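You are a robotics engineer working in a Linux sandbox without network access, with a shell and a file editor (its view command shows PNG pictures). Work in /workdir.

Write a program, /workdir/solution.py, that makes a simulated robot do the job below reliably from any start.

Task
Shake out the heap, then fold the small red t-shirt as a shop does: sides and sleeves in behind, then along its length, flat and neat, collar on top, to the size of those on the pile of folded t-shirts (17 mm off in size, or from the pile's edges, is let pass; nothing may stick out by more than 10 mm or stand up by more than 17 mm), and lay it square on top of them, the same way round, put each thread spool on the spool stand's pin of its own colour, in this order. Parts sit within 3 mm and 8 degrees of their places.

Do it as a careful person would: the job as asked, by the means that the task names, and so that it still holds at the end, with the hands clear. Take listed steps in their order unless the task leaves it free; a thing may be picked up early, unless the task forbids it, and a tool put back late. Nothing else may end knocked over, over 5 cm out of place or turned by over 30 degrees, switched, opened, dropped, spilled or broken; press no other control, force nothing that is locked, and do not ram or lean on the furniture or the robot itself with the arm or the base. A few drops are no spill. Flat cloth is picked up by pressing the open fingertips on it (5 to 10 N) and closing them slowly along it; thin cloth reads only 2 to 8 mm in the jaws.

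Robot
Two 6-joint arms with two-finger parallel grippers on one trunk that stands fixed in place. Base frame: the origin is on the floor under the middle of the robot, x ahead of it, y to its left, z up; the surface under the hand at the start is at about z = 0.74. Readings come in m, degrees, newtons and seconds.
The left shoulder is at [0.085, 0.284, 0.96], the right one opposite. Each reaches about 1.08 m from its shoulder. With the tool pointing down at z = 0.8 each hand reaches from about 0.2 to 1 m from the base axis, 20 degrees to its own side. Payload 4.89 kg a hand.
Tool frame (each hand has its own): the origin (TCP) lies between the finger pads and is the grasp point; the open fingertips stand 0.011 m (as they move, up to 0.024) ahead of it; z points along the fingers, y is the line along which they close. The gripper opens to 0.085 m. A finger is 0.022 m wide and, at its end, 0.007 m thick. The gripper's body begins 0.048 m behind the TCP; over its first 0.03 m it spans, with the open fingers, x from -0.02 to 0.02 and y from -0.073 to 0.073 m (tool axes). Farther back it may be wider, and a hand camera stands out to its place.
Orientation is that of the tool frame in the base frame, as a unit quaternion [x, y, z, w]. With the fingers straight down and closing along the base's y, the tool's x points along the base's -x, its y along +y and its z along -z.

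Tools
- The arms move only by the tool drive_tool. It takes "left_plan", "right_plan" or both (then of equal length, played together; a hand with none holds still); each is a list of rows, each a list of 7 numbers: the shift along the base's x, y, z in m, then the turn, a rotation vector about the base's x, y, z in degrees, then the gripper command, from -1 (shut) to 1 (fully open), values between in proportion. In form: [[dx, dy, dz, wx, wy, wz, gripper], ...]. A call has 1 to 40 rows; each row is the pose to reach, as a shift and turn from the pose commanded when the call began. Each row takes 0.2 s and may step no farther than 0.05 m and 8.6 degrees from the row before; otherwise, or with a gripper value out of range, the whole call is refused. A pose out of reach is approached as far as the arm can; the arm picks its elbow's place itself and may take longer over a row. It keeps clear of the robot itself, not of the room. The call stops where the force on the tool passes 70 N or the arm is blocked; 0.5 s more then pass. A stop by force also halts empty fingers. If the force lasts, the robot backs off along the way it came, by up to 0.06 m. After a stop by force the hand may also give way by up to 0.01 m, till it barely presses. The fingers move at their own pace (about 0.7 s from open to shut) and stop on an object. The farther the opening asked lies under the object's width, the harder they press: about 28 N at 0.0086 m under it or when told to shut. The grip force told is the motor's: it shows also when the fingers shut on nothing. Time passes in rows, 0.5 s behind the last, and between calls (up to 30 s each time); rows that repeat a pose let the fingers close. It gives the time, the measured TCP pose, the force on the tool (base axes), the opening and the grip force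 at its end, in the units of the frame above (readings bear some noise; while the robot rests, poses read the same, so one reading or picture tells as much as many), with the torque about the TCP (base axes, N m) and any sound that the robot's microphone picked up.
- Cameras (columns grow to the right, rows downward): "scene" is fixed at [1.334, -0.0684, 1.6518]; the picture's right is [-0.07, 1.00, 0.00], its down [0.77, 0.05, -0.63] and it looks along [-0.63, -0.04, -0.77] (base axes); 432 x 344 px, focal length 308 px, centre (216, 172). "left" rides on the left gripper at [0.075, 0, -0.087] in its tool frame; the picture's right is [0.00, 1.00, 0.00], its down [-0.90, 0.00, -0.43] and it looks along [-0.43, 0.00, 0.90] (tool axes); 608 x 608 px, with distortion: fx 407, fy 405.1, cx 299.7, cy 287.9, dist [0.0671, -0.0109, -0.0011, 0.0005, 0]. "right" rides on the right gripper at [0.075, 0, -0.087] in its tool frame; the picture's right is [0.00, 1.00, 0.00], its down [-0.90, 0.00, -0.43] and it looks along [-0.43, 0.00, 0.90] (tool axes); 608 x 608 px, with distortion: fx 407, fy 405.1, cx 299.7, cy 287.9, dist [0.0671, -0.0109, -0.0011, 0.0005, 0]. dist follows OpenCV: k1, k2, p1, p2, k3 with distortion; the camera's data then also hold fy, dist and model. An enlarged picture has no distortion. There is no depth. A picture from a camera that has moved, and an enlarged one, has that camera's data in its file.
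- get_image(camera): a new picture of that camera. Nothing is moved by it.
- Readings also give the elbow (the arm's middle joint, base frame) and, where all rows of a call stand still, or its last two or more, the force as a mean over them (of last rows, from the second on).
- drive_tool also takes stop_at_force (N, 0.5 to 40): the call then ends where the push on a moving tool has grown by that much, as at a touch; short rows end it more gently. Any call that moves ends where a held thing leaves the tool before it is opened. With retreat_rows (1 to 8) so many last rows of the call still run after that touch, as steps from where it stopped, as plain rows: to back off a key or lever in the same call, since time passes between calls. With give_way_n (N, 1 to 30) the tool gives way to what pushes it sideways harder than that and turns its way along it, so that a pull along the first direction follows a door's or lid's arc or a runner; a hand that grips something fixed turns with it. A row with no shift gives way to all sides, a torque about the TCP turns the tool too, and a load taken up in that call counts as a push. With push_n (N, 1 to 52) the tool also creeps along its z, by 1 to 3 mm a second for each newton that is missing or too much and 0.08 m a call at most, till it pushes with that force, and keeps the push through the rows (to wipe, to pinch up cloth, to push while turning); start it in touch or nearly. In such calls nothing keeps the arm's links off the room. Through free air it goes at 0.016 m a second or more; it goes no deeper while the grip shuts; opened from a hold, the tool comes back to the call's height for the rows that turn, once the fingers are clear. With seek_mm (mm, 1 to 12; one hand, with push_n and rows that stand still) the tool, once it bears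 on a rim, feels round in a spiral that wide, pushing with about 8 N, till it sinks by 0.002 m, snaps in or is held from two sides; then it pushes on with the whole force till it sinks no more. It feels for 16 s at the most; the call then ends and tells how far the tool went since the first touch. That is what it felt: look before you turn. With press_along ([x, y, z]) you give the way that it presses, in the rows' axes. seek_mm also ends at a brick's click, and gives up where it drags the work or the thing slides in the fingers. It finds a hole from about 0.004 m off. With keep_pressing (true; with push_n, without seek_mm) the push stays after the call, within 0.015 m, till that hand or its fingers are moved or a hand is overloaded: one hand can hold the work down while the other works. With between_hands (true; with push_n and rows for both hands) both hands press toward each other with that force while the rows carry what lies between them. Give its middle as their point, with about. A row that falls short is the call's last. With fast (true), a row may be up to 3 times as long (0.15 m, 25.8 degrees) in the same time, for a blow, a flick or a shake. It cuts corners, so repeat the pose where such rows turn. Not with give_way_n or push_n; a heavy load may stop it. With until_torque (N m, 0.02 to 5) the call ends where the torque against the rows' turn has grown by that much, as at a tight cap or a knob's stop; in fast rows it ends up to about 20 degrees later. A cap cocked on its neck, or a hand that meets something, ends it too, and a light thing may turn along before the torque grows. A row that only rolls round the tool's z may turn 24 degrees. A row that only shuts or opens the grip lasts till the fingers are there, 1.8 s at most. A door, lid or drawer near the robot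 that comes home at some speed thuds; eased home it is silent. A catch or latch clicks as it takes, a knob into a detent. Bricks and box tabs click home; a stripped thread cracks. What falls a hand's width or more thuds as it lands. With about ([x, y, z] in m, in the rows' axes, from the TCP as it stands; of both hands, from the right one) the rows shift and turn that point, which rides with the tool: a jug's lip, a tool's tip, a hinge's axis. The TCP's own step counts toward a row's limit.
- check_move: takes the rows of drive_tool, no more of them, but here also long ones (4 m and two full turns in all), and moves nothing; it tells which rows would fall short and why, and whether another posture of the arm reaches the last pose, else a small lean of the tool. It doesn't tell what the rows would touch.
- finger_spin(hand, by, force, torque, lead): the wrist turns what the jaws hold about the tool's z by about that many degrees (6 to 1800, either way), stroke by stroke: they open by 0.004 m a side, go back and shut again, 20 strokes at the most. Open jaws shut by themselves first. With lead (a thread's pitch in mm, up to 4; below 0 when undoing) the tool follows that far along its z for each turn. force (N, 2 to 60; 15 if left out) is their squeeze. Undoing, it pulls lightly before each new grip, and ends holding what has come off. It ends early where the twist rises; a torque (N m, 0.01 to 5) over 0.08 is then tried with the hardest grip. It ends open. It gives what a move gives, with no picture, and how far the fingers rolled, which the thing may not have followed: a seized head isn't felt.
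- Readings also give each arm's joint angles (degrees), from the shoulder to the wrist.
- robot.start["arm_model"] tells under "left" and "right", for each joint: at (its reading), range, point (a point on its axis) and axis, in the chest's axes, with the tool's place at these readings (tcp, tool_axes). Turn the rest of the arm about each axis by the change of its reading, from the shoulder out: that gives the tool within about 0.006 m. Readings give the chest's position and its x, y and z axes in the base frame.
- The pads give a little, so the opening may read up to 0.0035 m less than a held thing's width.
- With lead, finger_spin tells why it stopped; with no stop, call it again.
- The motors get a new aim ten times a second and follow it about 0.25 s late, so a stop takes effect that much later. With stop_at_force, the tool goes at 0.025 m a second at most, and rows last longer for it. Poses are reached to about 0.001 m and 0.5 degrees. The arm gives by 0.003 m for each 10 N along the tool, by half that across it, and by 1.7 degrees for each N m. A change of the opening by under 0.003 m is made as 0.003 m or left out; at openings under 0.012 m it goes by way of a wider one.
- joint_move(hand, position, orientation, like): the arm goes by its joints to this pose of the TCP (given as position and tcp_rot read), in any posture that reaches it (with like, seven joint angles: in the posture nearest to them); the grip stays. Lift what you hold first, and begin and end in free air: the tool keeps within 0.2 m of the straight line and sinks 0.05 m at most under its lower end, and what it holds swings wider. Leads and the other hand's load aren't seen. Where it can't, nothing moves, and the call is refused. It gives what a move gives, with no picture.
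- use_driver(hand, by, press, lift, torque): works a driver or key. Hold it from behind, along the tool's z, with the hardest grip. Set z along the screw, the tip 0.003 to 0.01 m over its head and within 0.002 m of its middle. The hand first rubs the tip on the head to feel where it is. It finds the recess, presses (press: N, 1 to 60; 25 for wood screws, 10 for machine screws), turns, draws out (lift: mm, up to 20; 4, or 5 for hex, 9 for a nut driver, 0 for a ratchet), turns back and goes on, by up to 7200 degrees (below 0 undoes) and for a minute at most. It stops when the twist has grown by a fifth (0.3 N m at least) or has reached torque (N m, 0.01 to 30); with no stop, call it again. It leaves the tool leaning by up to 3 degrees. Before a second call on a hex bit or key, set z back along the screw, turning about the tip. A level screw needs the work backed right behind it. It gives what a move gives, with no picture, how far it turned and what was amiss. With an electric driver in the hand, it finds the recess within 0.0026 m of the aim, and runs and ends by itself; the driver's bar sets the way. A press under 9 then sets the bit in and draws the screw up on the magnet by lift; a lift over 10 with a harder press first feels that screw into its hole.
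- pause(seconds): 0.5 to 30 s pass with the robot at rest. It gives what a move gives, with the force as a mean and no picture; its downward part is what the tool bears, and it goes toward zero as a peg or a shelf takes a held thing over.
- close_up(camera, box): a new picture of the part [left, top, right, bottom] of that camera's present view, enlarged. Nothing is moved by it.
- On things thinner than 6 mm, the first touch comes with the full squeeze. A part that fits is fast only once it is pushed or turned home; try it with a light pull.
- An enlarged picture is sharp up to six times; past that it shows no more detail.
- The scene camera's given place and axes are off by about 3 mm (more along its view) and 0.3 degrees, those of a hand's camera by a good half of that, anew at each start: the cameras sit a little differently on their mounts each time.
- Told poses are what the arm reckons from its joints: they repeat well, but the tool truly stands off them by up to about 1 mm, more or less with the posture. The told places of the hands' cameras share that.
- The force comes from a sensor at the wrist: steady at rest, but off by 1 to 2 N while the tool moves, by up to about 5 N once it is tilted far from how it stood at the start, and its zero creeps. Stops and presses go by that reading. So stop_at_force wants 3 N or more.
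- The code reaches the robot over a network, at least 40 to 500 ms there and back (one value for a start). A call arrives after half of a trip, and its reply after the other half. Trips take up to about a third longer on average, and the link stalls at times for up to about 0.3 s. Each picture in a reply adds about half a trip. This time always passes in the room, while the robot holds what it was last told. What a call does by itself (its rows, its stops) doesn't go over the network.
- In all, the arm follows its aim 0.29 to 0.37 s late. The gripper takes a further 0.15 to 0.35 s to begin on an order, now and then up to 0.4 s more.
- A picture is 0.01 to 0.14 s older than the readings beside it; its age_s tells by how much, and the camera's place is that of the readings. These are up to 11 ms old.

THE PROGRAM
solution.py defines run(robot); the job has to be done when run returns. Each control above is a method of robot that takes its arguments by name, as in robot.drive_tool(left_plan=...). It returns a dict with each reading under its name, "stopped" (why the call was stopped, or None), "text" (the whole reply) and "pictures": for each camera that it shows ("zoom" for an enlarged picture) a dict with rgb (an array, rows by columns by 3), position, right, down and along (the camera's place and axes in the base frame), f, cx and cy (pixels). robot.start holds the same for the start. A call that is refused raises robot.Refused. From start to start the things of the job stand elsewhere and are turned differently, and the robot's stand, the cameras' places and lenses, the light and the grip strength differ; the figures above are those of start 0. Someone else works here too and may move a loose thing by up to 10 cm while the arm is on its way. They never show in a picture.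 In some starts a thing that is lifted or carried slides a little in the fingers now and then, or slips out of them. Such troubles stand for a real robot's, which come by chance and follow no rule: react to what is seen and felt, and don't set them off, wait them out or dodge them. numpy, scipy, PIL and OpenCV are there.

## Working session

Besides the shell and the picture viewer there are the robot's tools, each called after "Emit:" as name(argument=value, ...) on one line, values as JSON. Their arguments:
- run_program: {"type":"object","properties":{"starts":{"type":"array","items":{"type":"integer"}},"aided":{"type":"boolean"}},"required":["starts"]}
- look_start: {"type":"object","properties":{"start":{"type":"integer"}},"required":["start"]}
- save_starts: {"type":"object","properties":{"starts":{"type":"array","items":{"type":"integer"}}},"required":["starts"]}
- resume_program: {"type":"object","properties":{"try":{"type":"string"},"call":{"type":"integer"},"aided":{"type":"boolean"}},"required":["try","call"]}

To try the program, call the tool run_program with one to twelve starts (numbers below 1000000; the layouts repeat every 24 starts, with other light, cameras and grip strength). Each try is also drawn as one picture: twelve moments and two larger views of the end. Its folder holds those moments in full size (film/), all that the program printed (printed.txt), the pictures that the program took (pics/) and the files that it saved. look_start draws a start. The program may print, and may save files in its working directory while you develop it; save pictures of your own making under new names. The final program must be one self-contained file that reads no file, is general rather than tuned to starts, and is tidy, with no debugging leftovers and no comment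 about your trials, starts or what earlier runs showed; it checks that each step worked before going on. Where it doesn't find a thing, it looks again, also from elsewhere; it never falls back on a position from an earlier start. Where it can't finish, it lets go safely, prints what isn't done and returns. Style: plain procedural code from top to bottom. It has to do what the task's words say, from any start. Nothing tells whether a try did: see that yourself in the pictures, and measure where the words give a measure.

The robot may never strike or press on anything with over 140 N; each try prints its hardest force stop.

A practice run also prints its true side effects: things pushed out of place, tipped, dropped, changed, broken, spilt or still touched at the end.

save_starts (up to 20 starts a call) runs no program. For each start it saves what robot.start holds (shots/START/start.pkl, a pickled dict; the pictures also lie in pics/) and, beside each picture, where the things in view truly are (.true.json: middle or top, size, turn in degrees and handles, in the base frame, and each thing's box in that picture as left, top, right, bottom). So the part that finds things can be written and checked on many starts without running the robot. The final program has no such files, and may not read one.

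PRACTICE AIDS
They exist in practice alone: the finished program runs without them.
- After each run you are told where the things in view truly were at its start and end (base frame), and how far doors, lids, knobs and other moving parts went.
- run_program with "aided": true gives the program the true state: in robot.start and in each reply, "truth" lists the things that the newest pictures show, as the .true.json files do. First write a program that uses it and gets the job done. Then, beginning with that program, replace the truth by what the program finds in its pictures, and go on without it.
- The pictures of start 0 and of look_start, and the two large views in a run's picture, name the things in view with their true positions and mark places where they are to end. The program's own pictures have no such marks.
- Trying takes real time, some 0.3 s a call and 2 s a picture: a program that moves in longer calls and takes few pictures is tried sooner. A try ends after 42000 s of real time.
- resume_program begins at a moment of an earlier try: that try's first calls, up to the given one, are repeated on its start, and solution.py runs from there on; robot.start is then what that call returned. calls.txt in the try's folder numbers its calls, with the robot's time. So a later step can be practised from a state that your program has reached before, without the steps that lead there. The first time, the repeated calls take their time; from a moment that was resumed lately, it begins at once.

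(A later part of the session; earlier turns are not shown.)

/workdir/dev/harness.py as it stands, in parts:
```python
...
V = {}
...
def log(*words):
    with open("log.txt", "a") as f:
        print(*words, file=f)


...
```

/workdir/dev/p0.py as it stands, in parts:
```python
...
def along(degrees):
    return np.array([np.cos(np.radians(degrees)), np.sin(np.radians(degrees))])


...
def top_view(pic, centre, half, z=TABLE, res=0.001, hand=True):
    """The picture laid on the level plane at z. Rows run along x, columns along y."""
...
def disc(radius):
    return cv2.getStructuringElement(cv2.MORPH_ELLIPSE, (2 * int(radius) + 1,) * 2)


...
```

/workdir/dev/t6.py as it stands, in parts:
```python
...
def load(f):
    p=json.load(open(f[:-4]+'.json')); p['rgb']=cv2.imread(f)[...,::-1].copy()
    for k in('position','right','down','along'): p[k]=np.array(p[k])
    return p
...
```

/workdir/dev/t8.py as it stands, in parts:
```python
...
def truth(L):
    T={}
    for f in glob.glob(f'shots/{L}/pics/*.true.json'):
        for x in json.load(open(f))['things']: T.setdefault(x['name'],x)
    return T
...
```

```bash
cd /workdir; cat dev/t8.py dev/t6.py dev/fake.py dev/grid.py dev/e7.py; ls runs; ls runs/010_* | head -40; cat shots/0/pics/*scene.true.json | python3 -c "import json,sys; [print(x) for x in json.load(sys.stdin)]" 2>/dev/null | cut -c1-600
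```

```text
exec(open('dev/t6.py').read().split("if __name__")[0])
import re
from scipy import ndimage
def truth(L):
    T={}
    for f in glob.glob(f'shots/{L}/pics/*.true.json'):
        for x in json.load(open(f))['things']: T.setdefault(x['name'],x)
    return T
def edges(view):
    c=np.log(cv2.GaussianBlur(view['rgb'].astype(np.float32),(0,0),0.0005/view['res'])+12)
    g=[cv2.Sobel(c,cv2.CV_32F,0,1)/8,cv2.Sobel(c,cv2.CV_32F,1,0)/8]
    return g
def rim(view,centre,radius,span):
    ang=np.arange(0,360,5); ways=np.array([along(a) for a in ang]); rs=radius+np.linspace(-span,span,33)
    pts=(centre+ways[:,None]*rs[None,:,None]-view['origin'])/view['res']
    img=cv2.GaussianBlur(view['rgb'].astype(np.float32),(0,0),0.0004/view['res'])
    prof=cv2.remap(img,pts[...,1].astype(np.float32),pts[...,0].astype(np.float32),cv2.INTER_LINEAR)
    d=np.linalg.norm(prof[:,4:]-prof[:,:-4],axis=-1)
    w=np.maximum(d-0.7*d.max(1,keepdims=True),0)+1e-9
    r=(w*rs[2:-2]).sum(1)/w.sum(1)
    A=np.c_[ways,np.ones(len(r))]; keep=np.ones(len(r),bool)
    for tol in (0.002,0.001,0.0006,0.0005):
        fit=np.linalg.lstsq(A[keep],r[keep],rcond=None)[0]; keep=np.abs(A@fit-r)<tol
    return centre+fit[:2],fit[2],keep.mean()
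if __name__=='__main__':
  offs={'yellow':(-0.0405,-0.055),'orange':(-0.0405,0),'red':(-0.0405,0.055),'blue':(0,-0.0275),'green':(0,0.0275),'black':(0.0405,-0.055),'purple':(0.0405,0.055)}
  for d in sorted(glob.glob('runs/010_*')):
    s=int(re.findall(r'\d+',d)[-1]); T=truth(s%24); st=np.array(T['grey sewing board']['centre'][:2])+[0.092,0]
    fs=sorted(glob.glob(d+'/pics/*_left.png'))[-4:]
    for z in (0.761,):
      out=[]
      for f in fs:
        p=load(f); v=top_view(p,st,0.1,z,0.0005)
        res=[]
        for k,o in offs.items():
            c=st+o
            for span in (0.005,0.002): c,r,q=rim(v,c,0.019,span)
            res.append([*(c-st),r,q])
        out.append(res)
      out=np.array(out)
      print(s,z,'mean per view',np.round(out[:,:,:2].mean(1)*1000,2).tolist(),'r',np.round(out[:,:,2].mean()*1000,2),'qmin',out[:,:,3].min().round(2),'scale',np.round(np.ptp(out[:,:,0],axis=1)*1000,1))
  print(np.round((out[[1,3],:,:2].mean(0))*1000,1))
import json,glob,numpy as np
exec(open('dev/p0.py').read()+open('dev/p1.py').read())
def load(f):
    p=json.load(open(f[:-4]+'.json')); p['rgb']=cv2.imread(f)[...,::-1].copy()
    for k in('position','right','down','along'): p[k]=np.array(p[k])
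    return p
if __name__=='__main__':
    for s,i in((3,3),(4,3),(4,4),(1,4)):
        f=sorted(glob.glob(f'runs/007_start{s}/pics/*_right.png'))[i+1]; p=load(f)
        if s==3:
            dark=p['rgb'].max(-1)<75
            for row in range(340,608,30):
                c=np.flatnonzero(dark[row]); l=c[c<200]; r=c[c>400]
                print('y %.2f'%((row-p['cy'])/p['f']), '%.2f'%((l.max()-p['cx'])/p['f']) if len(l) else None, '%.2f'%((r.min()-p['cx'])/p['f']) if len(r) else None)
        v=top_view(p,(0.7 if s==3 else 0.58,-0.05 if s==3 else -0.15),0.36,0.745,0.001,False); m=largest(red_mask(v),v,0.002)
        c=cv2.approxPolyDP((outline(m,v)*1000).astype(np.float32),5,True)[:,0]
        print(s,f,(c-[c[:,0].min(),(c[c[:,0]>c[:,0].min()+300][:,1].min()+c[c[:,0]>c[:,0].min()+300][:,1].max())/2]).round().astype(int).tolist(), area(m,v))
"""Dry run of solution.py against a kinematic stub, to catch slips before a slow try."""
import sys,pickle,json,os,numpy as np,cv2
from scipy.spatial.transform import Rotation as R
class Refused(Exception): pass
class Fake:
    Refused=Refused
    def __init__(s,n):
        s.start=pickle.load(open(f'/workdir/shots/{n}/start.pkl','rb'))
        s.truth=json.load(open(f'/workdir/shots/{n}/pics/000_scene.true.json'))['things']
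        s.start['truth']=s.truth
        s.st={k:v for k,v in s.start.items() if k not in('pictures','arm_model')}
        s.poly=None
    def drive_tool(s,**kw):
        lim=(0.15,25.8) if kw.get('fast') else (0.05,8.6)
        for h in('left','right'):
            pl=kw.get(h+'_plan')
            if not pl: continue
            json.dumps(pl); assert 1<=len(pl)<=40
            prev=np.zeros(7)
            for i,row in enumerate(np.array(pl)):
                if np.linalg.norm(row[:3]-prev[:3])>lim[0]+1e-9 or np.degrees((R.from_rotvec(row[3:6],degrees=True)*R.from_rotvec(prev[3:6],degrees=True).inv()).magnitude())>lim[1]: raise Refused(f'row {i} too long {row-prev}')
                prev=row
            s.st[h+'_position']=list(np.round(np.array(s.st[h+'_position'])+prev[:3],4))
            s.st[h+'_tcp_rot']=list((R.from_rotvec(prev[3:6],degrees=True)*R.from_quat(s.st[h+'_tcp_rot'])).as_quat())
            s.st[h+'_width']=max(0.0035,(prev[6]+1)*0.0425)
        s.st['time_s']=round(s.st['time_s']+0.2*len(kw.get('left_plan') or kw.get('right_plan'))+0.7,1)
        return dict(s.st,pictures={})
    def check_move(s,**kw): return dict(text='ok',pictures={})
    def pause(s,**kw): return dict(s.st,pictures={})
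    def close_up(s,**kw): return dict(s.st,pictures={'zoom':s.start['pictures']['scene']})
    def get_image(s,camera):
        if camera=='scene': return dict(s.st,pictures=s.start['pictures'])
        p=dict(s.start['pictures'][camera]); r=R.from_quat(s.st[camera+'_tcp_rot'])
        p['position']=np.array(s.st[camera+'_position'])+r.apply([0.075,0,-0.087]); p['right']=r.apply([0,1,0]); p['down']=r.apply([-0.903,0,-0.43]); p['along']=r.apply([-0.43,0,0.903])
        im=np.zeros((608,608,3),np.uint8)+np.array([150,170,150],np.uint8)
        b=[x for x in s.truth if 'board' in x['name']][0]['centre']; near,yc=b[0]-0.225,b[1]-0.39; cx=max(near+0.03,0.36)
        sh=[x for x in s.truth if 'red t-' in x['name']][0]
        s.k=getattr(s,'k',0)+1
        if s.k==1: P=np.array(sh['corners'])[:,:2]
        elif s.k==2: P=np.array([[0,0.02],[0.05,-0.02],[0.1,-0.24],[0,-0.2]])+[min(near+0.4,0.85),yc+0.1]
        else:
            H=np.array([[0.015,0],[0,0.05],[0.045,0.15],[0.105,0.245],[0.185,0.2],[0.18,0.162],[0.41,0.162]]); P=np.vstack([H,H[::-1]*[1,-1]])+[cx-(0.06 if s.k==3 else 0),yc]
            sh['own_corners']=[[cx+.38,yc+.147,.74],[cx+.38,yc-.147,.74],[cx+.1,yc-.235,.74],[cx+.1,yc+.235,.74]]
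        sys.path.insert(0,'/workdir/dev'); from cam import project
        cv2.fillPoly(im,[project(p,np.c_[P,np.full(len(P),0.743)]).astype(np.int32)],(190,80,70))
        p['rgb']=im
        return dict(s.st,pictures={camera:p})
if __name__=='__main__':
    import io,contextlib,traceback
    src=open('/workdir/solution.py').read(); os.makedirs('/tmp/fake',exist_ok=True); os.chdir('/tmp/fake')
    for n in map(int,sys.argv[1:]):
        g={}; exec(compile(src,'/workdir/solution.py','exec'),g); f=Fake(n); buf=io.StringIO()
        try:
            with contextlib.redirect_stdout(buf): g['run'](f)
            print(n,'ok',f.st['time_s'],buf.getvalue()[-100:])
        except Exception: print(n,buf.getvalue()[-150:]); traceback.print_exc(limit=-3)
import sys,glob,cv2,numpy as np,re
# grid.py run tag cols size [crop]
run,tags,cols,size=sys.argv[1],sys.argv[2].split(','),int(sys.argv[3]),int(sys.argv[4])
crop=float(sys.argv[5]) if len(sys.argv)>5 else 1
only=sys.argv[6].split(',') if len(sys.argv)>6 else None
ims=[]
for d in sorted(glob.glob(f'runs/{run}_*'),key=lambda d:int(re.findall(r'\d+',d)[-1])):
    s=re.findall(r'\d+',d)[-1]
    if only and s not in only: continue
    for t in tags:
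        fs=sorted(glob.glob(f'{d}/k_{t}.png')) or [None]
        for f in fs:
            c=np.zeros((size,size,3),np.uint8); hh=1
            if f:
                im=cv2.imread(f); h,w=im.shape[:2]
                if h==w and crop<1: m=int(h*(1-crop)/2); im=im[m:h-m,m:w-m]; h,w=im.shape[:2]
                k=size/max(h,w); im=cv2.resize(im,(int(w*k),int(h*k)),interpolation=cv2.INTER_AREA); c[:im.shape[0],:im.shape[1]]=im; hh=im.shape[0]
            cv2.putText(c,s+' '+(f.split('k_')[-1][:-4] if f else t),(3,15),0,0.5,(0,255,255),1); ims.append((c,hh))
while len(ims)%cols: ims.append((np.zeros((size,size,3),np.uint8),1))
cv2.imwrite('view/m.png',np.vstack([np.hstack([x[0][:max(y[1] for y in ims[i:i+cols])] for x in ims[i:i+cols]]) for i in range(0,len(ims),cols)]))
def run(r):
    setup(r)
    L = layout(r)
    t = r.start["truth"]
    b = np.array([x for x in t if "board" in x["name"]][0]["centre"][:2])
    room = find_table()
    log("room", room)
    centre = (room["low"][0] + 0.16, room["pile"][1] + 0.37)
    away = pose((0.45, max(centre[1] + 0.42, 0.25)), 1.05)
    move({"left": away})
    move({"right": viewing("right", centre, 0.56)})
    picture("right")
    move({"right": viewing("right", room["pile"], 0.48)})
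    picture("right")
    move({"right": pose((0.45, -0.5), 1.05)})
    s = b + [0.092, 0]
    for xy, h, yaw in ((b - [0.04, 0], 0.42, 0), (b - [0.04, 0.2], 0.34, 90), (s, 0.22, 0), (s, 0.22, 90), (s, 0.22, 150), (s, 0.22, -90)):
        p = viewing("left", xy, h, yaw)
        log("view", np.round(p, 3))
        move({"left": p})
        picture("left")
    robot.close_up(camera="left", box=[150, 50, 450, 350])
002_start1
004_start5
005_start0
005_start13
005_start5
006_start0
006_start1
006_start10
006_start13
006_start2
006_start20
006_start3
006_start4
006_start5
006_start7
006_start8
006_start9
007_start0
007_start1
007_start10
007_start13
007_start2
007_start20
007_start3
007_start4
007_start5
007_start7
007_start8
007_start9
008_start0
009_start0
009_start1
009_start10
009_start13
009_start2
009_start20
009_start3
009_start4
009_start5
009_start7
009_start8
009_start9
010_start11
010_start15
010_start16
010_start17
010_start19
010_start22
010_start27
010_start6
runs/010_start11:
calls.txt
film
film.png
log.txt
pics
printed.txt
solution.py

runs/010_start15:
calls.txt
film
film.png
log.txt
pics
printed.txt
solution.py

runs/010_start16:
calls.txt
film
film.png
log.txt
pics
printed.txt
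solution.py

runs/010_start17:
calls.txt
film
film.png
log.txt
pics
printed.txt
solution.py

runs/010_start19:
calls.txt
film
film.png
time_s
things
```

View /workdir/start0/pics/000_scene.png

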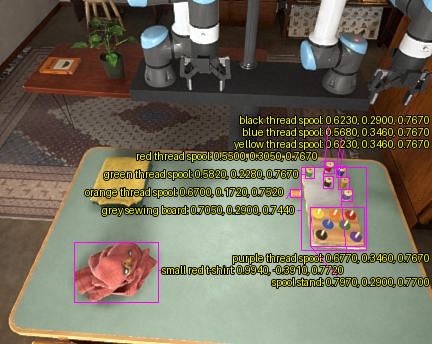

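```bash
cd /workdir; ls runs/010_start11/pics; cat runs/010_start11/log.txt | cut -c1-260; python3 - <<'E'
import json,glob
import numpy as np
for L in range(24):
    T={}
    for f in glob.glob(f'shots/{L}/pics/*.true.json'):
        for x in json.load(open(f))['things']: T.setdefault(x['name'],x)
    b=np.array(T['grey sewing board']['centre'][:2])
    out=[]
    for n,x in T.items():
        if 'thread' in n:
            c=x['centre']; d=np.array(c[:2])-b
            out.append('%s(%d,%d,%d%s)'%(n[:3],d[0]*1000,d[1]*1000,(c[2]-0.74)*1000,(' y%d'%x.get('yaw',x.get('turn',0)) if c[2]<0.756 else '')))
    print(L,np.round(b,3),' '.join(out))
print(T['red thread spool'],T['spool stand'],T['grey sewing board'])
E
```

```text
000_left.json
000_left.png
000_right.json
000_right.png
000_scene.json
000_scene.png
001_scene.json
001_scene.png
004_right.json
004_right.png
007_right.json
007_right.png
011_left.json
011_left.png
013_left.json
013_left.png
016_left.json
016_left.png
018_left.json
018_left.png
021_left.json
021_left.png
024_left.json
024_left.png
025_zoom.json
025_zoom.png
#1 get_image t=None real=0 {'camera': 'scene'}
   TRUTH own [[0.926, -0.42, 0.741], [0.993, -0.391, 0.741], [1.076, -0.473, 0.741], [0.926, -0.335, 0.741]] neck [1.087, -0.391, 0.745] open 0.21 top 0.851 corners [[0.889, -0.373, 0.744], [1.08, -0.492, 0.748], [1.108, -0.407, 0.742], [0.904, -0.318, 0.743]]
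room {'low': array([ 0.484, -0.604]), 'high': array([1.144, 0.572]), 'heap': array([ 1.01214571, -0.3920282 ]), 'pile': array([ 0.6506331 , -0.41314016])}
#2 drive_tool t=2.2 real=1 rows=4 l[0.45, 0.3764, 1.0499] w=0.0853 F=[0.4, -0.2, 0.6] 
#3 drive_tool t=4.3 real=1 rows=5 r[0.6713, -0.0612, 1.2019] w=0.0853 F=[-0.3, -0.7, -0.8] 
#4 get_image t=None real=1 {'camera': 'right'}
   TRUTH own [[0.926, -0.42, 0.741], [0.993, -0.391, 0.741], [1.076, -0.473, 0.741], [0.926, -0.335, 0.741]] neck [1.087, -0.391, 0.745] open 0.21 top 0.851 corners [[0.889, -0.373, 0.744], [1.08, -0.492, 0.748], [1.108, -0.407, 0.742], [0.904, -0.318, 0.743]]
#5 drive_tool t=7.4 real=2 rows=9 r[0.7042, -0.4136, 1.1188] w=0.0853 F=[-0.1, -0.5, -0.3] 
#6 get_image t=None real=1 {'camera': 'right'}
   TRUTH own [[0.926, -0.42, 0.741], [0.993, -0.391, 0.741], [1.076, -0.473, 0.741], [0.926, -0.335, 0.741]] neck [1.087, -0.391, 0.745] open 0.21 top 0.851 corners [[0.889, -0.373, 0.744], [1.08, -0.492, 0.748], [1.108, -0.407, 0.742], [0.904, -0.318, 0.743]]
#7 drive_tool t=10.0 real=1 rows=7 r[0.4498, -0.5, 1.0498] w=0.0853 F=[-0.4, -0.3, -0.2] 
view [  0.719   0.34    1.059   0.    -12.5    -0.      0.085]
#8 drive_tool t=13.2 real=2 rows=7 l[0.7189, 0.3399, 1.0594] w=0.0853 F=[0.2, 0.6, 0.4] 
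#9 get_image t=None real=1 {'camera': 'left'}
   TRUTH own [[0.926, -0.42, 0.741], [0.993, -0.391, 0.741], [1.076, -0.473, 0.741], [0.926, -0.335, 0.741]] neck [1.087, -0.391, 0.745] open 0.21 top 0.851 corners [[0.889, -0.373, 0.744], [1.08, -0.492, 0.748], [1.108, -0.407, 0.742], [0.904, -0.318, 0.743]]
view [ 6.65e-01  1.94e-01  9.79e-01  9.00e+01 -0.00e+00 -1.25e+01  8.50e-02]
#10 drive_tool t=17.2 real=2 rows=14 l[0.6647, 0.1944, 0.979] w=0.0853 F=[0.6, 0.4, 0.7] 
#11 get_image t=None real=1 {'camera': 'left'}
   TRUTH own [[0.926, -0.42, 0.741], [0.993, -0.391, 0.741], [1.076, -0.473, 0.741], [0.926, -0.335, 0.741]] neck [1.087, -0.391, 0.745] open 0.21 top 0.851 corners [[0.889, -0.373, 0.744], [1.08, -0.492, 0.748], [1.108, -0.407, 0.742], [0.904, -0.318, 0.743]]
view [  0.851   0.34    0.859   0.    -12.5    -0.      0.085]
#12 drive_tool t=22.2 real=3 rows=14 l[0.8523, 0.3391, 0.8593] w=0.0853 F=[-0.1, 0.0, 0.4] 
#13 get_image t=None real=1 {'camera': 'left'}
   TRUTH own [[0.926, -0.42, 0.741], [0.993, -0.391, 0.741], [1.076, -0.473, 0.741], [0.926, -0.335, 0.741]] neck [1.087, -0.391, 0.745] open 0.21 top 0.851 corners [[0.889, -0.373, 0.744], [1.08, -0.492, 0.748], [1.108, -0.407, 0.742], [0.904, -0.318, 0.743]]
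view [ 7.97e-01  3.94e-01  8.59e-01  9.00e+01 -0.00e+00 -1.25e+01  8.50e-02]
#14 drive_tool t=26.2 real=2 rows=14 l[0.7977, 0.3939, 0.8593] w=0.0853 F=[0.4, -0.1, 0.2] 
#15 get_image t=None real=1 {'camera': 'left'}
   TRUTH own [[0.926, -0.42, 0.741], [0.993, -0.391, 0.741], [1.076, -0.473, 0.741], [0.926, -0.335, 0.741]] neck [1.087, -0.391, 0.745] open 0.21 top 0.851 corners [[0.889, -0.373, 0.744], [1.08, -0.492, 0.748], [1.108, -0.407, 0.742], [0.904, -0.318, 0.743]]
view [ 7.5000e-01  3.6700e-01  8.5900e-01  1.5000e+02  1.0825e+01 -6.2500e+00
  8.5000e-02]
#16 drive_tool t=29.3 real=2 rows=9 l[0.7501, 0.3673, 0.8594] w=0.0853 F=[0.8, -0.2, 0.6] 
#17 get_image t=None real=1 {'camera': 'left'}
   TRUTH own [[0.926, -0.42, 0.741], [0.993, -0.391, 0.741], [1.076, -0.473, 0.741], [0.926, -0.335, 0.741]] neck [1.087, -0.391, 0.745] open 0.21 top 0.851 corners [[0.889, -0.373, 0.744], [1.08, -0.492, 0.748], [1.108, -0.407, 0.742], [0.904, -0.318, 0.743]]
view [ 7.97e-01  2.86e-01  8.59e-01 -9.00e+01 -0.00e+00  1.25e+01  8.50e-02]
#18 drive_tool t=37.0 real=4 rows=32 l[0.7972, 0.2855, 0.8592] w=0.0853 F=[0.0, 0.2, 0.7] 
#19 get_image t=None real=1 {'camera': 'left'}
   TRUTH own [[0.926, -0.42, 0.741], [0.993, -0.391, 0.741], [1.076, -0.473, 0.741], [0.926, -0.335, 0.741]] neck [1.087, -0.391, 0.745] open 0.21 top 0.851 corners [[0.889, -0.373, 0.744], [1.08, -0.492, 0.748], [1.108, -0.407, 0.742], [0.904, -0.318, 0.743]]
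#20 close_up t=None real=1 {'camera': 'left', 'box': [150, 50, 450, 350]}
0 [0.705 0.29 ] red(-154,15,27) ora(-34,-118,12 y2) yel(-81,55,27) gre(-123,-61,27) blu(-137,55,27) pur(-27,55,27) bla(-81,0,27)
1 [0.605 0.19 ] red(-136,0,27) ora(16,-119,18) yel(-109,72,27) gre(-155,-59,27) blu(-159,70,27) pur(-28,55,27) bla(-92,-30,27)
2 [0.505 0.39 ] red(-159,16,27) ora(-28,-55,27) yel(-82,55,27) gre(-194,-62,12 y-89) blu(-160,104,12 y12) pur(-28,55,27) bla(-49,-12,27)
3 [0.755 0.34 ] red(-137,0,27) ora(-55,-129,18) yel(-67,76,27) gre(-177,-90,18) blu(-137,55,27) pur(-28,55,27) bla(-81,0,27)
4 [0.605 0.24 ] red(-155,-25,27) ora(-81,-109,18) yel(-81,121,12 y-173) gre(-156,-70,27) blu(-115,104,12 y171) pur(-28,55,27) bla(-97,-35,27)
5 [0.505 0.39 ] red(-163,-41,27) ora(-30,-122,12 y-11) yel(-82,55,27) gre(-189,-109,12 y130) blu(-160,75,27) pur(-28,55,27) bla(-82,0,27)
6 [0.655 0.24 ] red(-194,-48,12 y87) ora(3,-108,12 y-173) yel(-82,55,27) gre(-111,-72,27) blu(-126,17,27) pur(-44,71,27) bla(-82,0,27)
7 [0.505 0.29 ] red(-120,-16,27) ora(49,-128,18) yel(-82,55,27) gre(-128,-119,12 y-173) blu(-159,55,27) pur(-28,115,12 y3) bla(-66,-14,27)
8 [0.705 0.29 ] red(-158,-9,27) ora(-22,-125,18) yel(-72,78,27) gre(-163,-76,27) blu(-141,43,27) pur(-27,55,27) bla(-82,-20,27)
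9 [0.555 0.14 ] red(-195,-3,12 y94) ora(23,-126,18) yel(-82,55,27) gre(-151,-51,27) blu(-140,83,27) pur(-28,55,27) bla(-71,-28,27)
10 [0.605 0.34 ] red(-136,0,27) ora(-87,-125,18) yel(-81,114,12 y-170) gre(-175,-118,12 y-18) blu(-124,57,27) pur(-28,55,27) bla(-90,-50,27)
11 [0.705 0.34 ] red(-137,0,27) ora(-47,-114,12 y-178) yel(-81,55,27) gre(-137,-56,27) blu(-159,47,27) pur(-23,71,27) bla(-81,0,27)
12 [0.655 0.24 ] red(-137,0,27) ora(-25,-117,12 y-171) yel(-82,55,27) gre(-166,-111,12 y162) blu(-137,55,27) pur(-42,119,12 y-172) bla(-82,0,27)
13 [0.655 0.39 ] red(-127,0,27) ora(-28,-55,27) yel(-67,76,27) gre(-137,-55,27) blu(-199,77,12 y97) pur(-28,55,27) bla(-82,0,27)
14 [0.605 0.29 ] red(-136,0,27) ora(34,-112,18) yel(-90,83,27) gre(-129,-114,12 y2) blu(-139,82,27) pur(-28,55,27) bla(-81,0,27)
15 [0.705 0.29 ] red(-178,-72,18) ora(16,-118,18) yel(-81,55,27) gre(-118,-68,27) blu(-195,109,12 y-128) pur(-27,55,27) bla(-81,0,27)
16 [0.705 0.29 ] red(-122,-27,27) ora(-16,-54,27) yel(-81,55,27) gre(-90,-112,12 y6) blu(-193,82,12 y-79) pur(-27,55,27) bla(-69,-32,27)
17 [0.505 0.39 ] red(-137,0,27) ora(53,-121,18) yel(-93,73,27) gre(-178,-79,18) blu(-137,55,27) pur(-28,55,27) bla(-73,-26,27)
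18 [0.655 0.24 ] red(-148,12,27) ora(-28,-23,27) yel(-82,55,27) gre(-137,-55,27) blu(-197,82,12 y-95) pur(-32,83,27) bla(-82,0,27)
19 [0.655 0.24 ] red(-137,0,27) ora(0,-106,12 y-3) yel(-95,62,27) gre(-121,-73,27) blu(-152,51,27) pur(-28,55,27) bla(-45,-26,27)
20 [0.455 0.04 ] red(-137,0,27) ora(50,-110,18) yel(-82,56,27) gre(-164,-52,27) blu(-144,69,27) pur(-28,56,27) bla(-48,8,27)
21 [0.655 0.34 ] red(-137,0,27) ora(-10,-119,18) yel(-75,110,12 y-175) gre(-143,-109,12 y-3) blu(-163,50,27) pur(-30,82,27) bla(-82,0,27)
22 [0.655 0.34 ] red(-137,0,27) ora(-7,-39,27) yel(-85,74,27) gre(-122,-69,27) blu(-173,101,12 y39) pur(-24,82,27) bla(-57,-4,27)
23 [0.505 0.39 ] red(-162,-6,27) ora(-73,-129,18) yel(-82,55,27) gre(-143,-80,27) blu(-159,55,27) pur(-4,61,27) bla(-92,-31,27)
{'name': 'red thread spool', 'centre': [0.342, 0.384, 0.767], 'size': [0.026, 0.024, 0.036], 'yaw': 179.0, 'tilt': 0, 'foot_top_z': [0.749, 0.785], 'box': [300, 149, 308, 161]} {'name': 'spool stand', 'centre': [0.597, 0.39, 0.77], 'size': [0.154, 0.128, 0.042], 'yaw': -90.0, 'tilt': 0, 'foot_top_z': [0.749, 0.791], 'box': [293, 188, 347, 219]} {'name': 'grey sewing board', 'centre': [0.505, 0.39, 0.744], 'size': [0.17, 0.33, 0.009], 'yaw': -90.0, 'tilt': 0, 'foot_top_z': [0.74, 0.749], 'box': [284, 159, 349, 222]}
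```

```bash
cd /workdir; python3 - <<'E'
import glob,cv2,numpy as np
ims=[]
for s in (6,11,15,16,17,19):
    fs=sorted(glob.glob(f'runs/010_start{s}/pics/*_left.png'))
    ims.append(cv2.imread(fs[-6]))
cv2.imwrite('view/m.png',np.vstack([np.hstack(ims[:3]),np.hstack(ims[3:])]))
E
```

```text
(no output)
```

View /workdir/view/m.png

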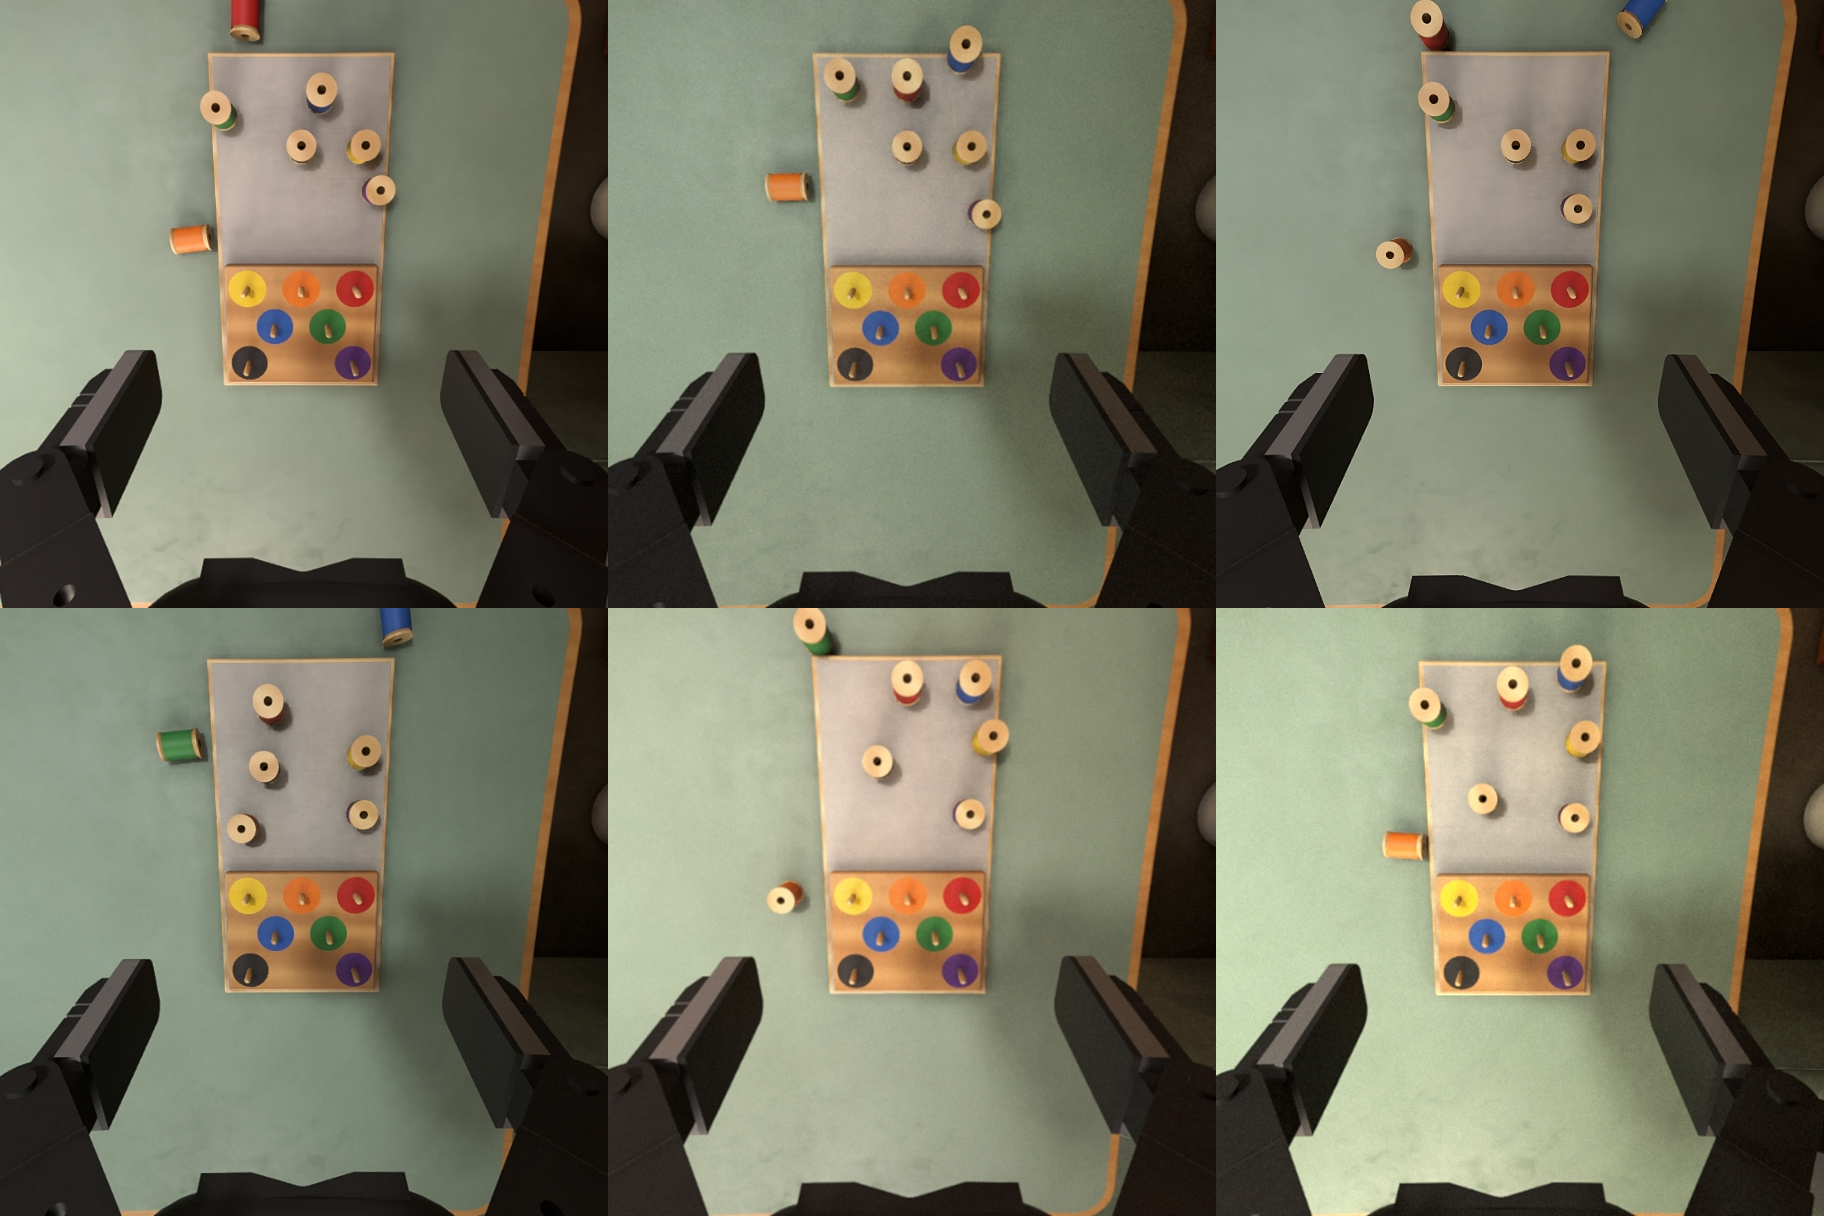

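```bash
cd /workdir; cat > dev/p3.py <<'E'


# ---------------------------------------------------------------- finding the spools and their pins

SPOOL_RADIUS, SPOOL_LENGTH, HOLE_RADIUS = 0.0125, 0.036, 0.0037
BOARD, STAND, PIN = 0.749, 0.761, 0.791  # heights of their tops
DISC_RADIUS = 0.019  # the coloured disc round each pin
PINS = np.array([(-40, -54), (-40, 0), (-40, 54), (0, -27), (0, 27), (40, -54), (40, 54)]) / 1000
THREADS = {"red": (1.1, 0.15), "orange": (0.65, 0.85), "yellow": (0.22, 1.1), "green": (-0.45, 0.57),
           "blue": (-0.3, -0.4), "purple": (0.45, -0.55), "black": (0.08, 0.08)}  # redness and yellowness


def circle(centre, radius, count=72):
    return np.asarray(centre) + radius * along(np.linspace(0, 360, count, endpoint=False)).T


def sample(view, points):
    """The colours of a top view at these points."""
    cells = ((points - view["origin"]) / view["res"]).astype(np.float32)
    return cv2.remap(view["rgb"], cells[..., 1], cells[..., 0], cv2.INTER_LINEAR).astype(np.float32)


def tint_of(colours):
    r, g, b = np.median(colours.reshape(-1, 3), 0) + 6
    return np.log([r / g, g / b])


def ring_score(view, radius):
    """For each place, how well the edges round it make a circle of this radius (1 at best)."""
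    image = np.log(cv2.GaussianBlur(view["rgb"].astype(np.float32), (0, 0), 0.8) + 12)
    gx, gy = (cv2.Sobel(image, cv2.CV_32F, *order) / 8 for order in ((0, 1), (1, 0)))
    slope = ((gx + 1j * gy) ** 2).sum(-1) / ((gx ** 2 + gy ** 2).sum(-1) + 0.0012) * view["seen"]
    size = int(radius / view["res"]) + 4
    x, y = np.mgrid[-size:size + 1, -size:size + 1]
    ring = np.exp(-0.5 * ((np.hypot(x, y) - radius / view["res"]) / 0.8) ** 2)
    ring = ring / ring.sum() * np.exp(2j * np.arctan2(y, x))
    return sum(cv2.filter2D(part(slope).astype(np.float32), -1, part(ring).astype(np.float32)) for part in (np.real, np.imag))


def fit_rim(view, centre, radius):
    """The exact middle of a round edge near centre, and the share of the edge that agrees with it."""
    ways = circle((0, 0), 1)
    for span in (0.004, 0.002):
        radii = radius + np.linspace(-span, span, 33)
        profile = cv2.GaussianBlur(sample(view, centre + ways[:, None] * radii[None, :, None]), (5, 1), 0)
        step = np.linalg.norm(profile[:, 4:] - profile[:, :-4], axis=-1)
        weight = np.maximum(step - 0.7 * step.max(1, keepdims=True), 0) + 1e-9
        found = (weight * radii[2:-2]).sum(1) / weight.sum(1)
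        terms, good = np.c_[ways, np.ones(len(ways))], np.ones(len(ways), bool)
        for slack in (0.002, 0.001, 0.0006, 0.0005):
            fit = np.linalg.lstsq(terms[good], found[good], rcond=None)[0]
            good = np.abs(terms @ fit - found) < slack
        centre = centre + fit[:2]
    return centre, good.mean()


def see_stand(pic, centre, half):
    """The places of the seven pins, or None."""
    view = top_view(pic, centre, half, STAND)
    score, best = ring_score(view, DISC_RADIUS), (0.0, None)
    for turn in range(0, 360, 2):
        pins = PINS @ np.array([along(turn), along(turn + 90)])
        total = sum(np.roll(score, -np.round(pin / view["res"]).astype(int), (0, 1)) for pin in pins) / len(pins)
        if total.max() > best[0]:
            best = total.max(), pins + view["xy"].reshape(-1, 2)[total.argmax()]
    V["stand"] = best[0]
    return best[1] if best[0] > 0.17 else None


def see_upright(pic, centre, half):
    """The places of the standing spools, known by their pale round ends with a dark hole."""
    view = top_view(pic, centre, half, BOARD + SPOOL_LENGTH)
    score = ring_score(view, SPOOL_RADIUS) + ring_score(view, HOLE_RADIUS)
    found = []
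    V["up"] = []
    for place in view["xy"][(score > 0.5) & (score == cv2.dilate(score, disc(8)))]:
        face = sample(view, circle(place, 0.0085)[None])[0].sum(-1)
        hole = sample(view, circle(place, 0.002)[None])[0].sum(-1)
        V["up"].append((place, score[tuple(np.round((place - view["origin"]) / view["res"]).astype(int))], face.min() / np.median(face), np.median(hole) / np.median(face), tint_of(sample(view, circle(place, 0.0085)[None]))))
        if face.min() > 0.7 * np.median(face) > np.median(hole):
            found.append(place)
    return found
E
cat > dev/t10.py <<'E'
exec(open('dev/t8.py').read().split("def edges")[0]); V={}
exec(open('dev/p3.py').read())
import time
for d in sorted(glob.glob('runs/010_*')):
    s=int(re.findall(r'\d+',d)[-1]); T=truth(s%24); b=np.array(T['grey sewing board']['centre'][:2])
    sp=np.array([x['centre'] for n,x in T.items() if 'thread' in n])
    for f in sorted(glob.glob(d+'/pics/*_left.png'))[-6:-3]:
        p=load(f); t=time.time()
        pins=see_stand(p,b,0.25); t=time.time()-t
        up=see_upright(p,b,0.28)
        out=[]
        for pl,sc,fm,h,ti in V['up']:
            k=np.linalg.norm(sp[:,:2]-pl,axis=1); ok=k.min()<0.012 and sp[k.argmin(),2]>0.756
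            out.append('%s%.2f/%.2f/%.2f'%('' if ok else 'X',sc,fm,h))
        print(s,'%.1fs'%t,'stand %.2f'%V['stand'],None if pins is None else np.round((pins.mean(0)-b)*1000),len(up),(sp[:,2]>0.756).sum(),' '.join(out))
E
python3 dev/t10.py
```

```text
11 0.2s stand 0.92 [89. -3.] 6 6 1.83/0.93/0.19 X0.53/0.78/1.40 1.65/0.97/0.15 1.78/0.96/0.23 X0.71/0.46/0.63 X0.54/0.48/0.46 1.77/0.95/0.18 1.77/0.95/0.18 X0.50/0.79/1.02 X0.62/0.56/0.46 X0.51/0.84/1.06 1.83/0.87/0.21 X0.76/0.48/1.00 X0.97/0.78/1.16 X1.02/0.90/1.83 X0.97/0.93/1.76 X0.95/0.69/1.40 X0.74/0.84/0.82 X0.73/0.72/1.88 X0.67/0.80/1.52
11 0.2s stand 0.42 [90.  3.] 6 6 X0.59/0.89/0.87 X0.50/0.00/1.20 X0.55/0.75/1.17 X0.60/0.72/1.15 X0.60/0.50/1.24 X0.59/0.37/0.85 1.80/0.96/0.29 X0.54/0.67/1.06 X0.67/0.86/1.01 1.61/0.91/0.30 1.52/0.95/0.23 X0.57/0.89/1.08 X0.62/0.68/0.78 1.69/0.92/0.22 X0.98/0.73/0.85 1.70/0.95/0.23 X0.68/0.54/0.75 X0.76/0.86/0.84 1.74/0.85/0.27 X0.62/0.74/1.02 X0.61/0.77/0.86 X0.59/0.88/0.84 X0.60/0.94/0.82 X0.62/0.89/0.98 X0.51/0.88/0.84
11 0.2s stand 0.88 [87. -2.] 3 6 X1.06/0.57/1.84 X0.67/0.45/0.53 X0.96/0.66/0.54 X0.75/0.38/0.64 X1.10/0.91/0.66 X1.08/0.73/1.80 X1.03/0.81/0.58 X0.87/0.84/1.77 X0.90/0.61/2.27 X0.97/0.81/0.69
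15 0.2s stand 0.94 [87. -2.] 6 6 1.79/0.97/0.13 X0.80/0.83/0.81 X0.67/0.12/0.83 1.80/0.97/0.11 1.78/0.94/0.16 1.81/0.98/0.13 1.85/0.86/0.19 1.89/0.94/0.13 X0.90/0.60/0.74 X0.93/0.72/1.19 X0.94/0.86/2.02 X0.91/0.64/1.39 X0.95/0.93/2.05 X0.58/0.85/0.82 X0.75/0.82/0.86 X0.74/0.71/2.34 X0.71/0.82/1.58
15 0.2s stand 0.43 [89.  3.] 6 6 X0.53/0.00/0.88 X0.61/0.92/0.85 X0.57/0.72/1.10 X0.52/0.67/1.17 X0.66/0.47/1.23 X0.74/0.86/1.04 X1.28/0.79/0.41 X0.55/0.47/0.86 1.81/0.95/0.19 X0.60/0.37/0.52 X0.55/0.69/0.79 X0.55/0.67/0.74 X0.66/0.59/0.89 1.71/0.90/0.12 1.72/0.97/0.21 X0.57/0.61/0.78 X0.53/0.92/0.92 1.71/0.84/0.19 X0.56/0.64/1.02 1.90/0.84/0.25 X0.52/0.95/0.90 X0.75/0.94/0.87 X0.83/0.81/0.79 X0.55/0.84/0.87 X0.53/0.76/0.99 X0.56/0.80/0.95 X0.66/0.85/0.78
15 0.2s stand 0.87 [86. -2.] 4 6 X0.74/0.59/1.18 X1.04/0.57/2.02 X0.64/0.34/1.03 X0.75/0.38/0.59 X0.94/0.80/0.58 X1.08/0.92/0.66 X1.02/0.69/1.73 X1.08/0.77/0.59 X0.85/0.83/1.91 X0.94/0.61/2.07 X1.03/0.90/0.67
16 0.2s stand 0.94 [86. -1.] 6 5 X0.52/0.00/1.32 1.84/0.94/0.15 X0.61/0.61/1.04 1.78/0.98/0.16 1.84/0.95/0.12 1.85/0.87/0.17 1.83/0.96/0.14 X0.88/0.94/0.62 X0.95/0.81/1.23 X1.01/0.93/1.94 X0.98/0.69/1.36 X1.08/0.94/2.09 X0.87/0.82/0.80 X0.69/0.79/1.61 X0.82/0.65/2.42
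16 0.2s stand 0.47 [88.  3.] 5 5 X0.68/0.89/0.85 X0.54/0.71/1.06 X0.54/0.56/1.03 X0.54/0.81/0.96 X0.77/0.62/1.69 X0.52/0.83/1.18 X0.51/0.50/0.93 1.83/0.92/0.20 X0.65/0.68/1.03 X0.55/0.74/0.73 X0.63/0.72/1.06 1.66/0.97/0.15 X0.67/0.51/1.12 1.82/0.83/0.20 X0.58/0.37/0.35 1.73/0.83/0.18 X0.64/0.68/1.01 1.82/0.91/0.25 X0.55/0.42/0.38 X0.53/0.97/0.91 X0.58/0.71/0.88 X0.55/0.81/1.11 X0.72/0.83/0.78 X0.56/0.69/1.40 X0.51/0.84/0.97
16 0.2s stand 0.90 [86. -1.] 3 5 X1.09/0.48/1.85 X0.64/0.38/0.54 X0.92/0.65/0.54 X0.75/0.37/0.57 X1.09/0.94/0.60 X1.03/0.63/1.63 X1.02/0.71/0.57 X0.90/0.79/1.81 X0.95/0.49/2.28 X1.09/0.94/0.60
17 0.2s stand 0.90 [85. -2.] 7 7 1.66/0.97/0.19 X0.65/0.21/0.82 1.83/0.97/0.21 1.73/0.93/0.25 1.84/0.98/0.24 1.74/0.96/0.21 1.82/0.88/0.25 X0.66/0.43/0.57 1.86/0.96/0.23 X0.86/0.86/0.74 X1.14/0.89/1.82 X1.01/0.78/1.18 X1.00/0.71/1.39 X1.05/0.94/1.97 X0.62/0.93/0.87 X0.82/0.80/0.79 X0.70/0.82/1.66 X0.78/0.67/2.02
17 0.2s stand 0.42 [89.  2.] 6 7 X0.55/0.89/0.86 X0.68/0.94/0.84 X0.65/0.81/1.13 0.60/0.31/0.69 X0.52/0.68/1.10 1.73/0.94/0.32 1.54/0.88/0.33 X0.69/0.81/0.84 X0.65/0.71/0.93 X0.56/0.69/0.81 1.68/0.92/0.26 X0.71/0.89/1.14 1.70/0.91/0.26 X0.71/0.37/0.47 X0.52/0.80/0.78 X0.60/0.77/1.04 1.70/0.82/0.24 X0.61/0.62/0.94 X0.65/0.92/0.91 X0.65/0.94/0.86 X0.70/0.91/0.82 1.82/0.86/0.19 X0.56/0.77/0.97 X0.55/0.87/0.97
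17 0.2s stand 0.77 [84. -2.] 4 7 X1.06/0.59/1.95 X0.94/0.81/0.59 X0.76/0.46/0.67 X1.09/0.94/0.68 X0.82/0.61/1.07 X1.10/0.71/1.86 X1.04/0.77/0.59 X0.65/0.68/0.91 X0.86/0.82/1.70 X0.90/0.72/2.07 X1.09/0.86/0.70
19 0.2s stand 0.93 [87. -4.] 6 6 1.82/0.95/0.21 1.76/0.97/0.22 X0.67/0.50/0.47 1.76/0.96/0.18 1.79/0.97/0.20 1.71/0.97/0.16 X0.54/0.00/1.27 1.82/0.88/0.26 X0.59/0.78/1.00 X0.52/0.75/0.95 X0.85/0.68/0.81 X0.83/0.46/1.04 X0.95/0.77/1.27 X1.02/0.89/1.87 X0.96/0.65/1.43 X0.95/0.90/1.81 X0.54/0.89/0.98 X0.62/0.81/0.82 X0.71/0.71/2.13 X0.64/0.80/1.56
19 0.2s stand 0.39 [91.  2.] 7 6 X0.99/0.78/0.29 X0.64/0.89/0.89 X0.62/0.81/1.23 X0.52/0.89/0.98 X0.50/0.81/0.99 X0.53/0.48/1.04 1.79/0.91/0.34 X0.71/0.90/1.06 1.67/0.93/0.33 X0.75/0.84/0.84 1.75/0.95/0.21 1.70/0.95/0.28 X0.61/0.54/1.09 X0.51/0.34/0.36 X0.55/0.75/0.90 1.71/0.85/0.24 X0.50/0.34/0.42 X0.64/0.62/0.58 1.74/0.85/0.24 X0.57/0.64/0.59 X0.69/0.44/0.82 X0.54/0.65/0.95 X0.53/0.58/0.95 X0.59/0.91/0.88 X0.71/0.88/0.85 X0.70/0.88/0.82 X0.61/0.94/0.97 X0.57/0.83/0.84
19 0.2s stand 0.88 [87. -4.] 4 6 X1.07/0.58/2.03 X0.75/0.40/0.63 X0.96/0.82/0.59 X1.05/0.91/0.65 X1.07/0.71/1.86 X1.06/0.74/0.62 X0.65/0.77/0.95 X0.78/0.82/1.87 X0.95/0.66/2.22 X0.99/0.83/0.66
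22 0.2s stand 0.91 [85. -3.] 7 6 X0.60/0.85/1.11 1.80/0.97/0.25 1.76/0.97/0.22 X0.70/0.56/0.66 1.82/0.96/0.29 X0.58/0.55/0.44 1.82/0.95/0.26 1.88/0.88/0.32 1.81/0.97/0.30 X0.94/0.57/1.04 X1.02/0.79/1.16 X1.14/0.93/1.74 X1.06/0.67/1.31 X1.06/0.94/1.85 X0.80/0.70/0.67 X0.85/0.83/1.57 X0.84/0.66/1.98
22 0.2s stand 0.44 [88. -2.] 6 6 X0.61/0.81/1.13 X0.82/0.00/0.63 X0.62/0.89/0.84 X0.66/0.84/1.14 X0.64/0.45/1.04 X0.56/0.63/1.06 X0.52/0.50/0.45 X0.61/0.88/1.10 X0.97/0.60/0.46 1.60/0.90/0.38 X0.68/0.73/0.87 1.79/0.95/0.27 X0.60/0.61/0.69 1.68/0.96/0.33 X0.68/0.83/0.93 1.75/0.93/0.28 X0.75/0.36/0.43 1.75/0.84/0.40 X0.65/0.80/1.02 1.87/0.95/0.36 X0.54/0.97/0.91 X0.55/0.92/0.93 X0.59/0.94/0.85 X0.52/0.84/0.88 X0.58/0.79/1.19 X0.52/0.92/0.95 X0.55/0.96/0.92
22 0.2s stand 0.88 [86. -2.] 4 6 X1.10/0.53/1.78 X0.69/0.43/0.52 X0.76/0.38/0.61 X0.85/0.71/0.55 X1.06/0.90/0.68 X1.17/0.62/1.75 X1.06/0.79/0.59 X0.95/0.77/1.68 X0.96/0.61/1.98 X1.08/0.94/0.63
27 0.2s stand 0.92 [84. -3.] 7 7 1.67/0.96/0.16 X0.53/0.23/0.82 1.81/0.98/0.19 1.77/0.93/0.18 X0.70/0.55/0.41 1.77/0.95/0.23 1.80/0.97/0.19 1.80/0.96/0.21 X0.80/0.60/1.08 1.80/0.88/0.23 X0.90/0.76/0.77 X0.96/0.80/1.23 X1.04/0.93/1.86 X0.95/0.70/1.36 X0.98/0.94/2.00 X0.66/0.80/1.44 X0.79/0.72/0.74 X0.77/0.70/2.27
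27 0.2s stand 0.44 [87.  1.] 7 7 X0.68/0.89/0.86 X0.52/0.50/1.16 X0.65/0.81/1.14 X0.96/0.40/0.60 1.61/0.96/0.17 1.71/0.92/0.26 1.57/0.88/0.27 X0.66/0.84/1.09 X0.64/0.64/0.90 1.72/0.91/0.15 X0.56/0.80/0.94 X0.73/0.74/0.94 1.68/0.98/0.21 1.82/0.79/0.19 X0.53/0.74/0.77 1.71/0.81/0.23 X0.59/0.72/1.02 X0.70/0.87/0.86 X0.71/0.94/0.91 X0.62/0.93/0.89 X0.50/0.59/0.63 X0.54/0.89/0.96 X0.54/0.78/0.99 X0.52/0.88/0.86
27 0.2s stand 0.84 [84. -3.] 3 7 X1.09/0.59/1.99 X0.78/0.40/0.65 X0.89/0.68/0.62 X1.10/0.93/0.63 X1.03/0.73/1.75 X1.07/0.82/0.63 X1.03/0.92/0.68 X0.93/0.64/2.47 X0.89/0.85/1.79
6 0.2s stand 0.94 [86. -2.] 5 5 X0.55/0.78/0.86 X0.60/0.56/0.67 1.84/0.93/0.16 1.81/0.97/0.14 1.84/0.95/0.17 1.83/0.98/0.13 1.88/0.88/0.22 X0.60/0.60/0.99 X0.58/0.71/0.92 X0.90/0.79/1.21 X1.01/0.85/1.87 X0.83/0.44/1.06 X0.92/0.69/1.35 X0.92/0.95/1.84 X0.52/0.87/0.92 X0.74/0.76/0.82 X0.75/0.74/2.41 X0.61/0.80/1.50
6 0.2s stand 0.45 [87.  1.] 6 5 X0.97/0.88/0.47 X0.59/0.86/0.86 X0.60/0.41/1.01 1.78/0.86/0.18 X0.61/0.51/0.91 1.80/0.95/0.17 X0.59/0.54/0.45 X0.53/0.50/0.61 1.72/0.85/0.17 1.75/0.97/0.15 X0.57/0.75/0.92 X0.58/0.50/1.02 X0.59/0.67/0.86 1.76/0.86/0.27 X0.50/0.74/1.03 X0.57/0.46/0.97 X0.55/0.73/0.96 X0.51/0.62/0.91 X0.73/0.92/0.88 X0.77/0.83/0.82 X0.56/0.67/0.83 X0.51/0.73/0.95 X0.55/0.91/0.97 X0.59/0.84/0.84
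6 0.2s stand 0.90 [86. -2.] 3 5 X1.04/0.64/2.08 X0.77/0.39/0.64 X0.94/0.73/0.62 X1.11/0.91/0.70 X1.03/0.70/1.95 X1.02/0.75/0.62 X0.65/0.69/0.94 X0.77/0.84/1.79 X0.96/0.55/2.44 X1.02/0.80/0.66
```

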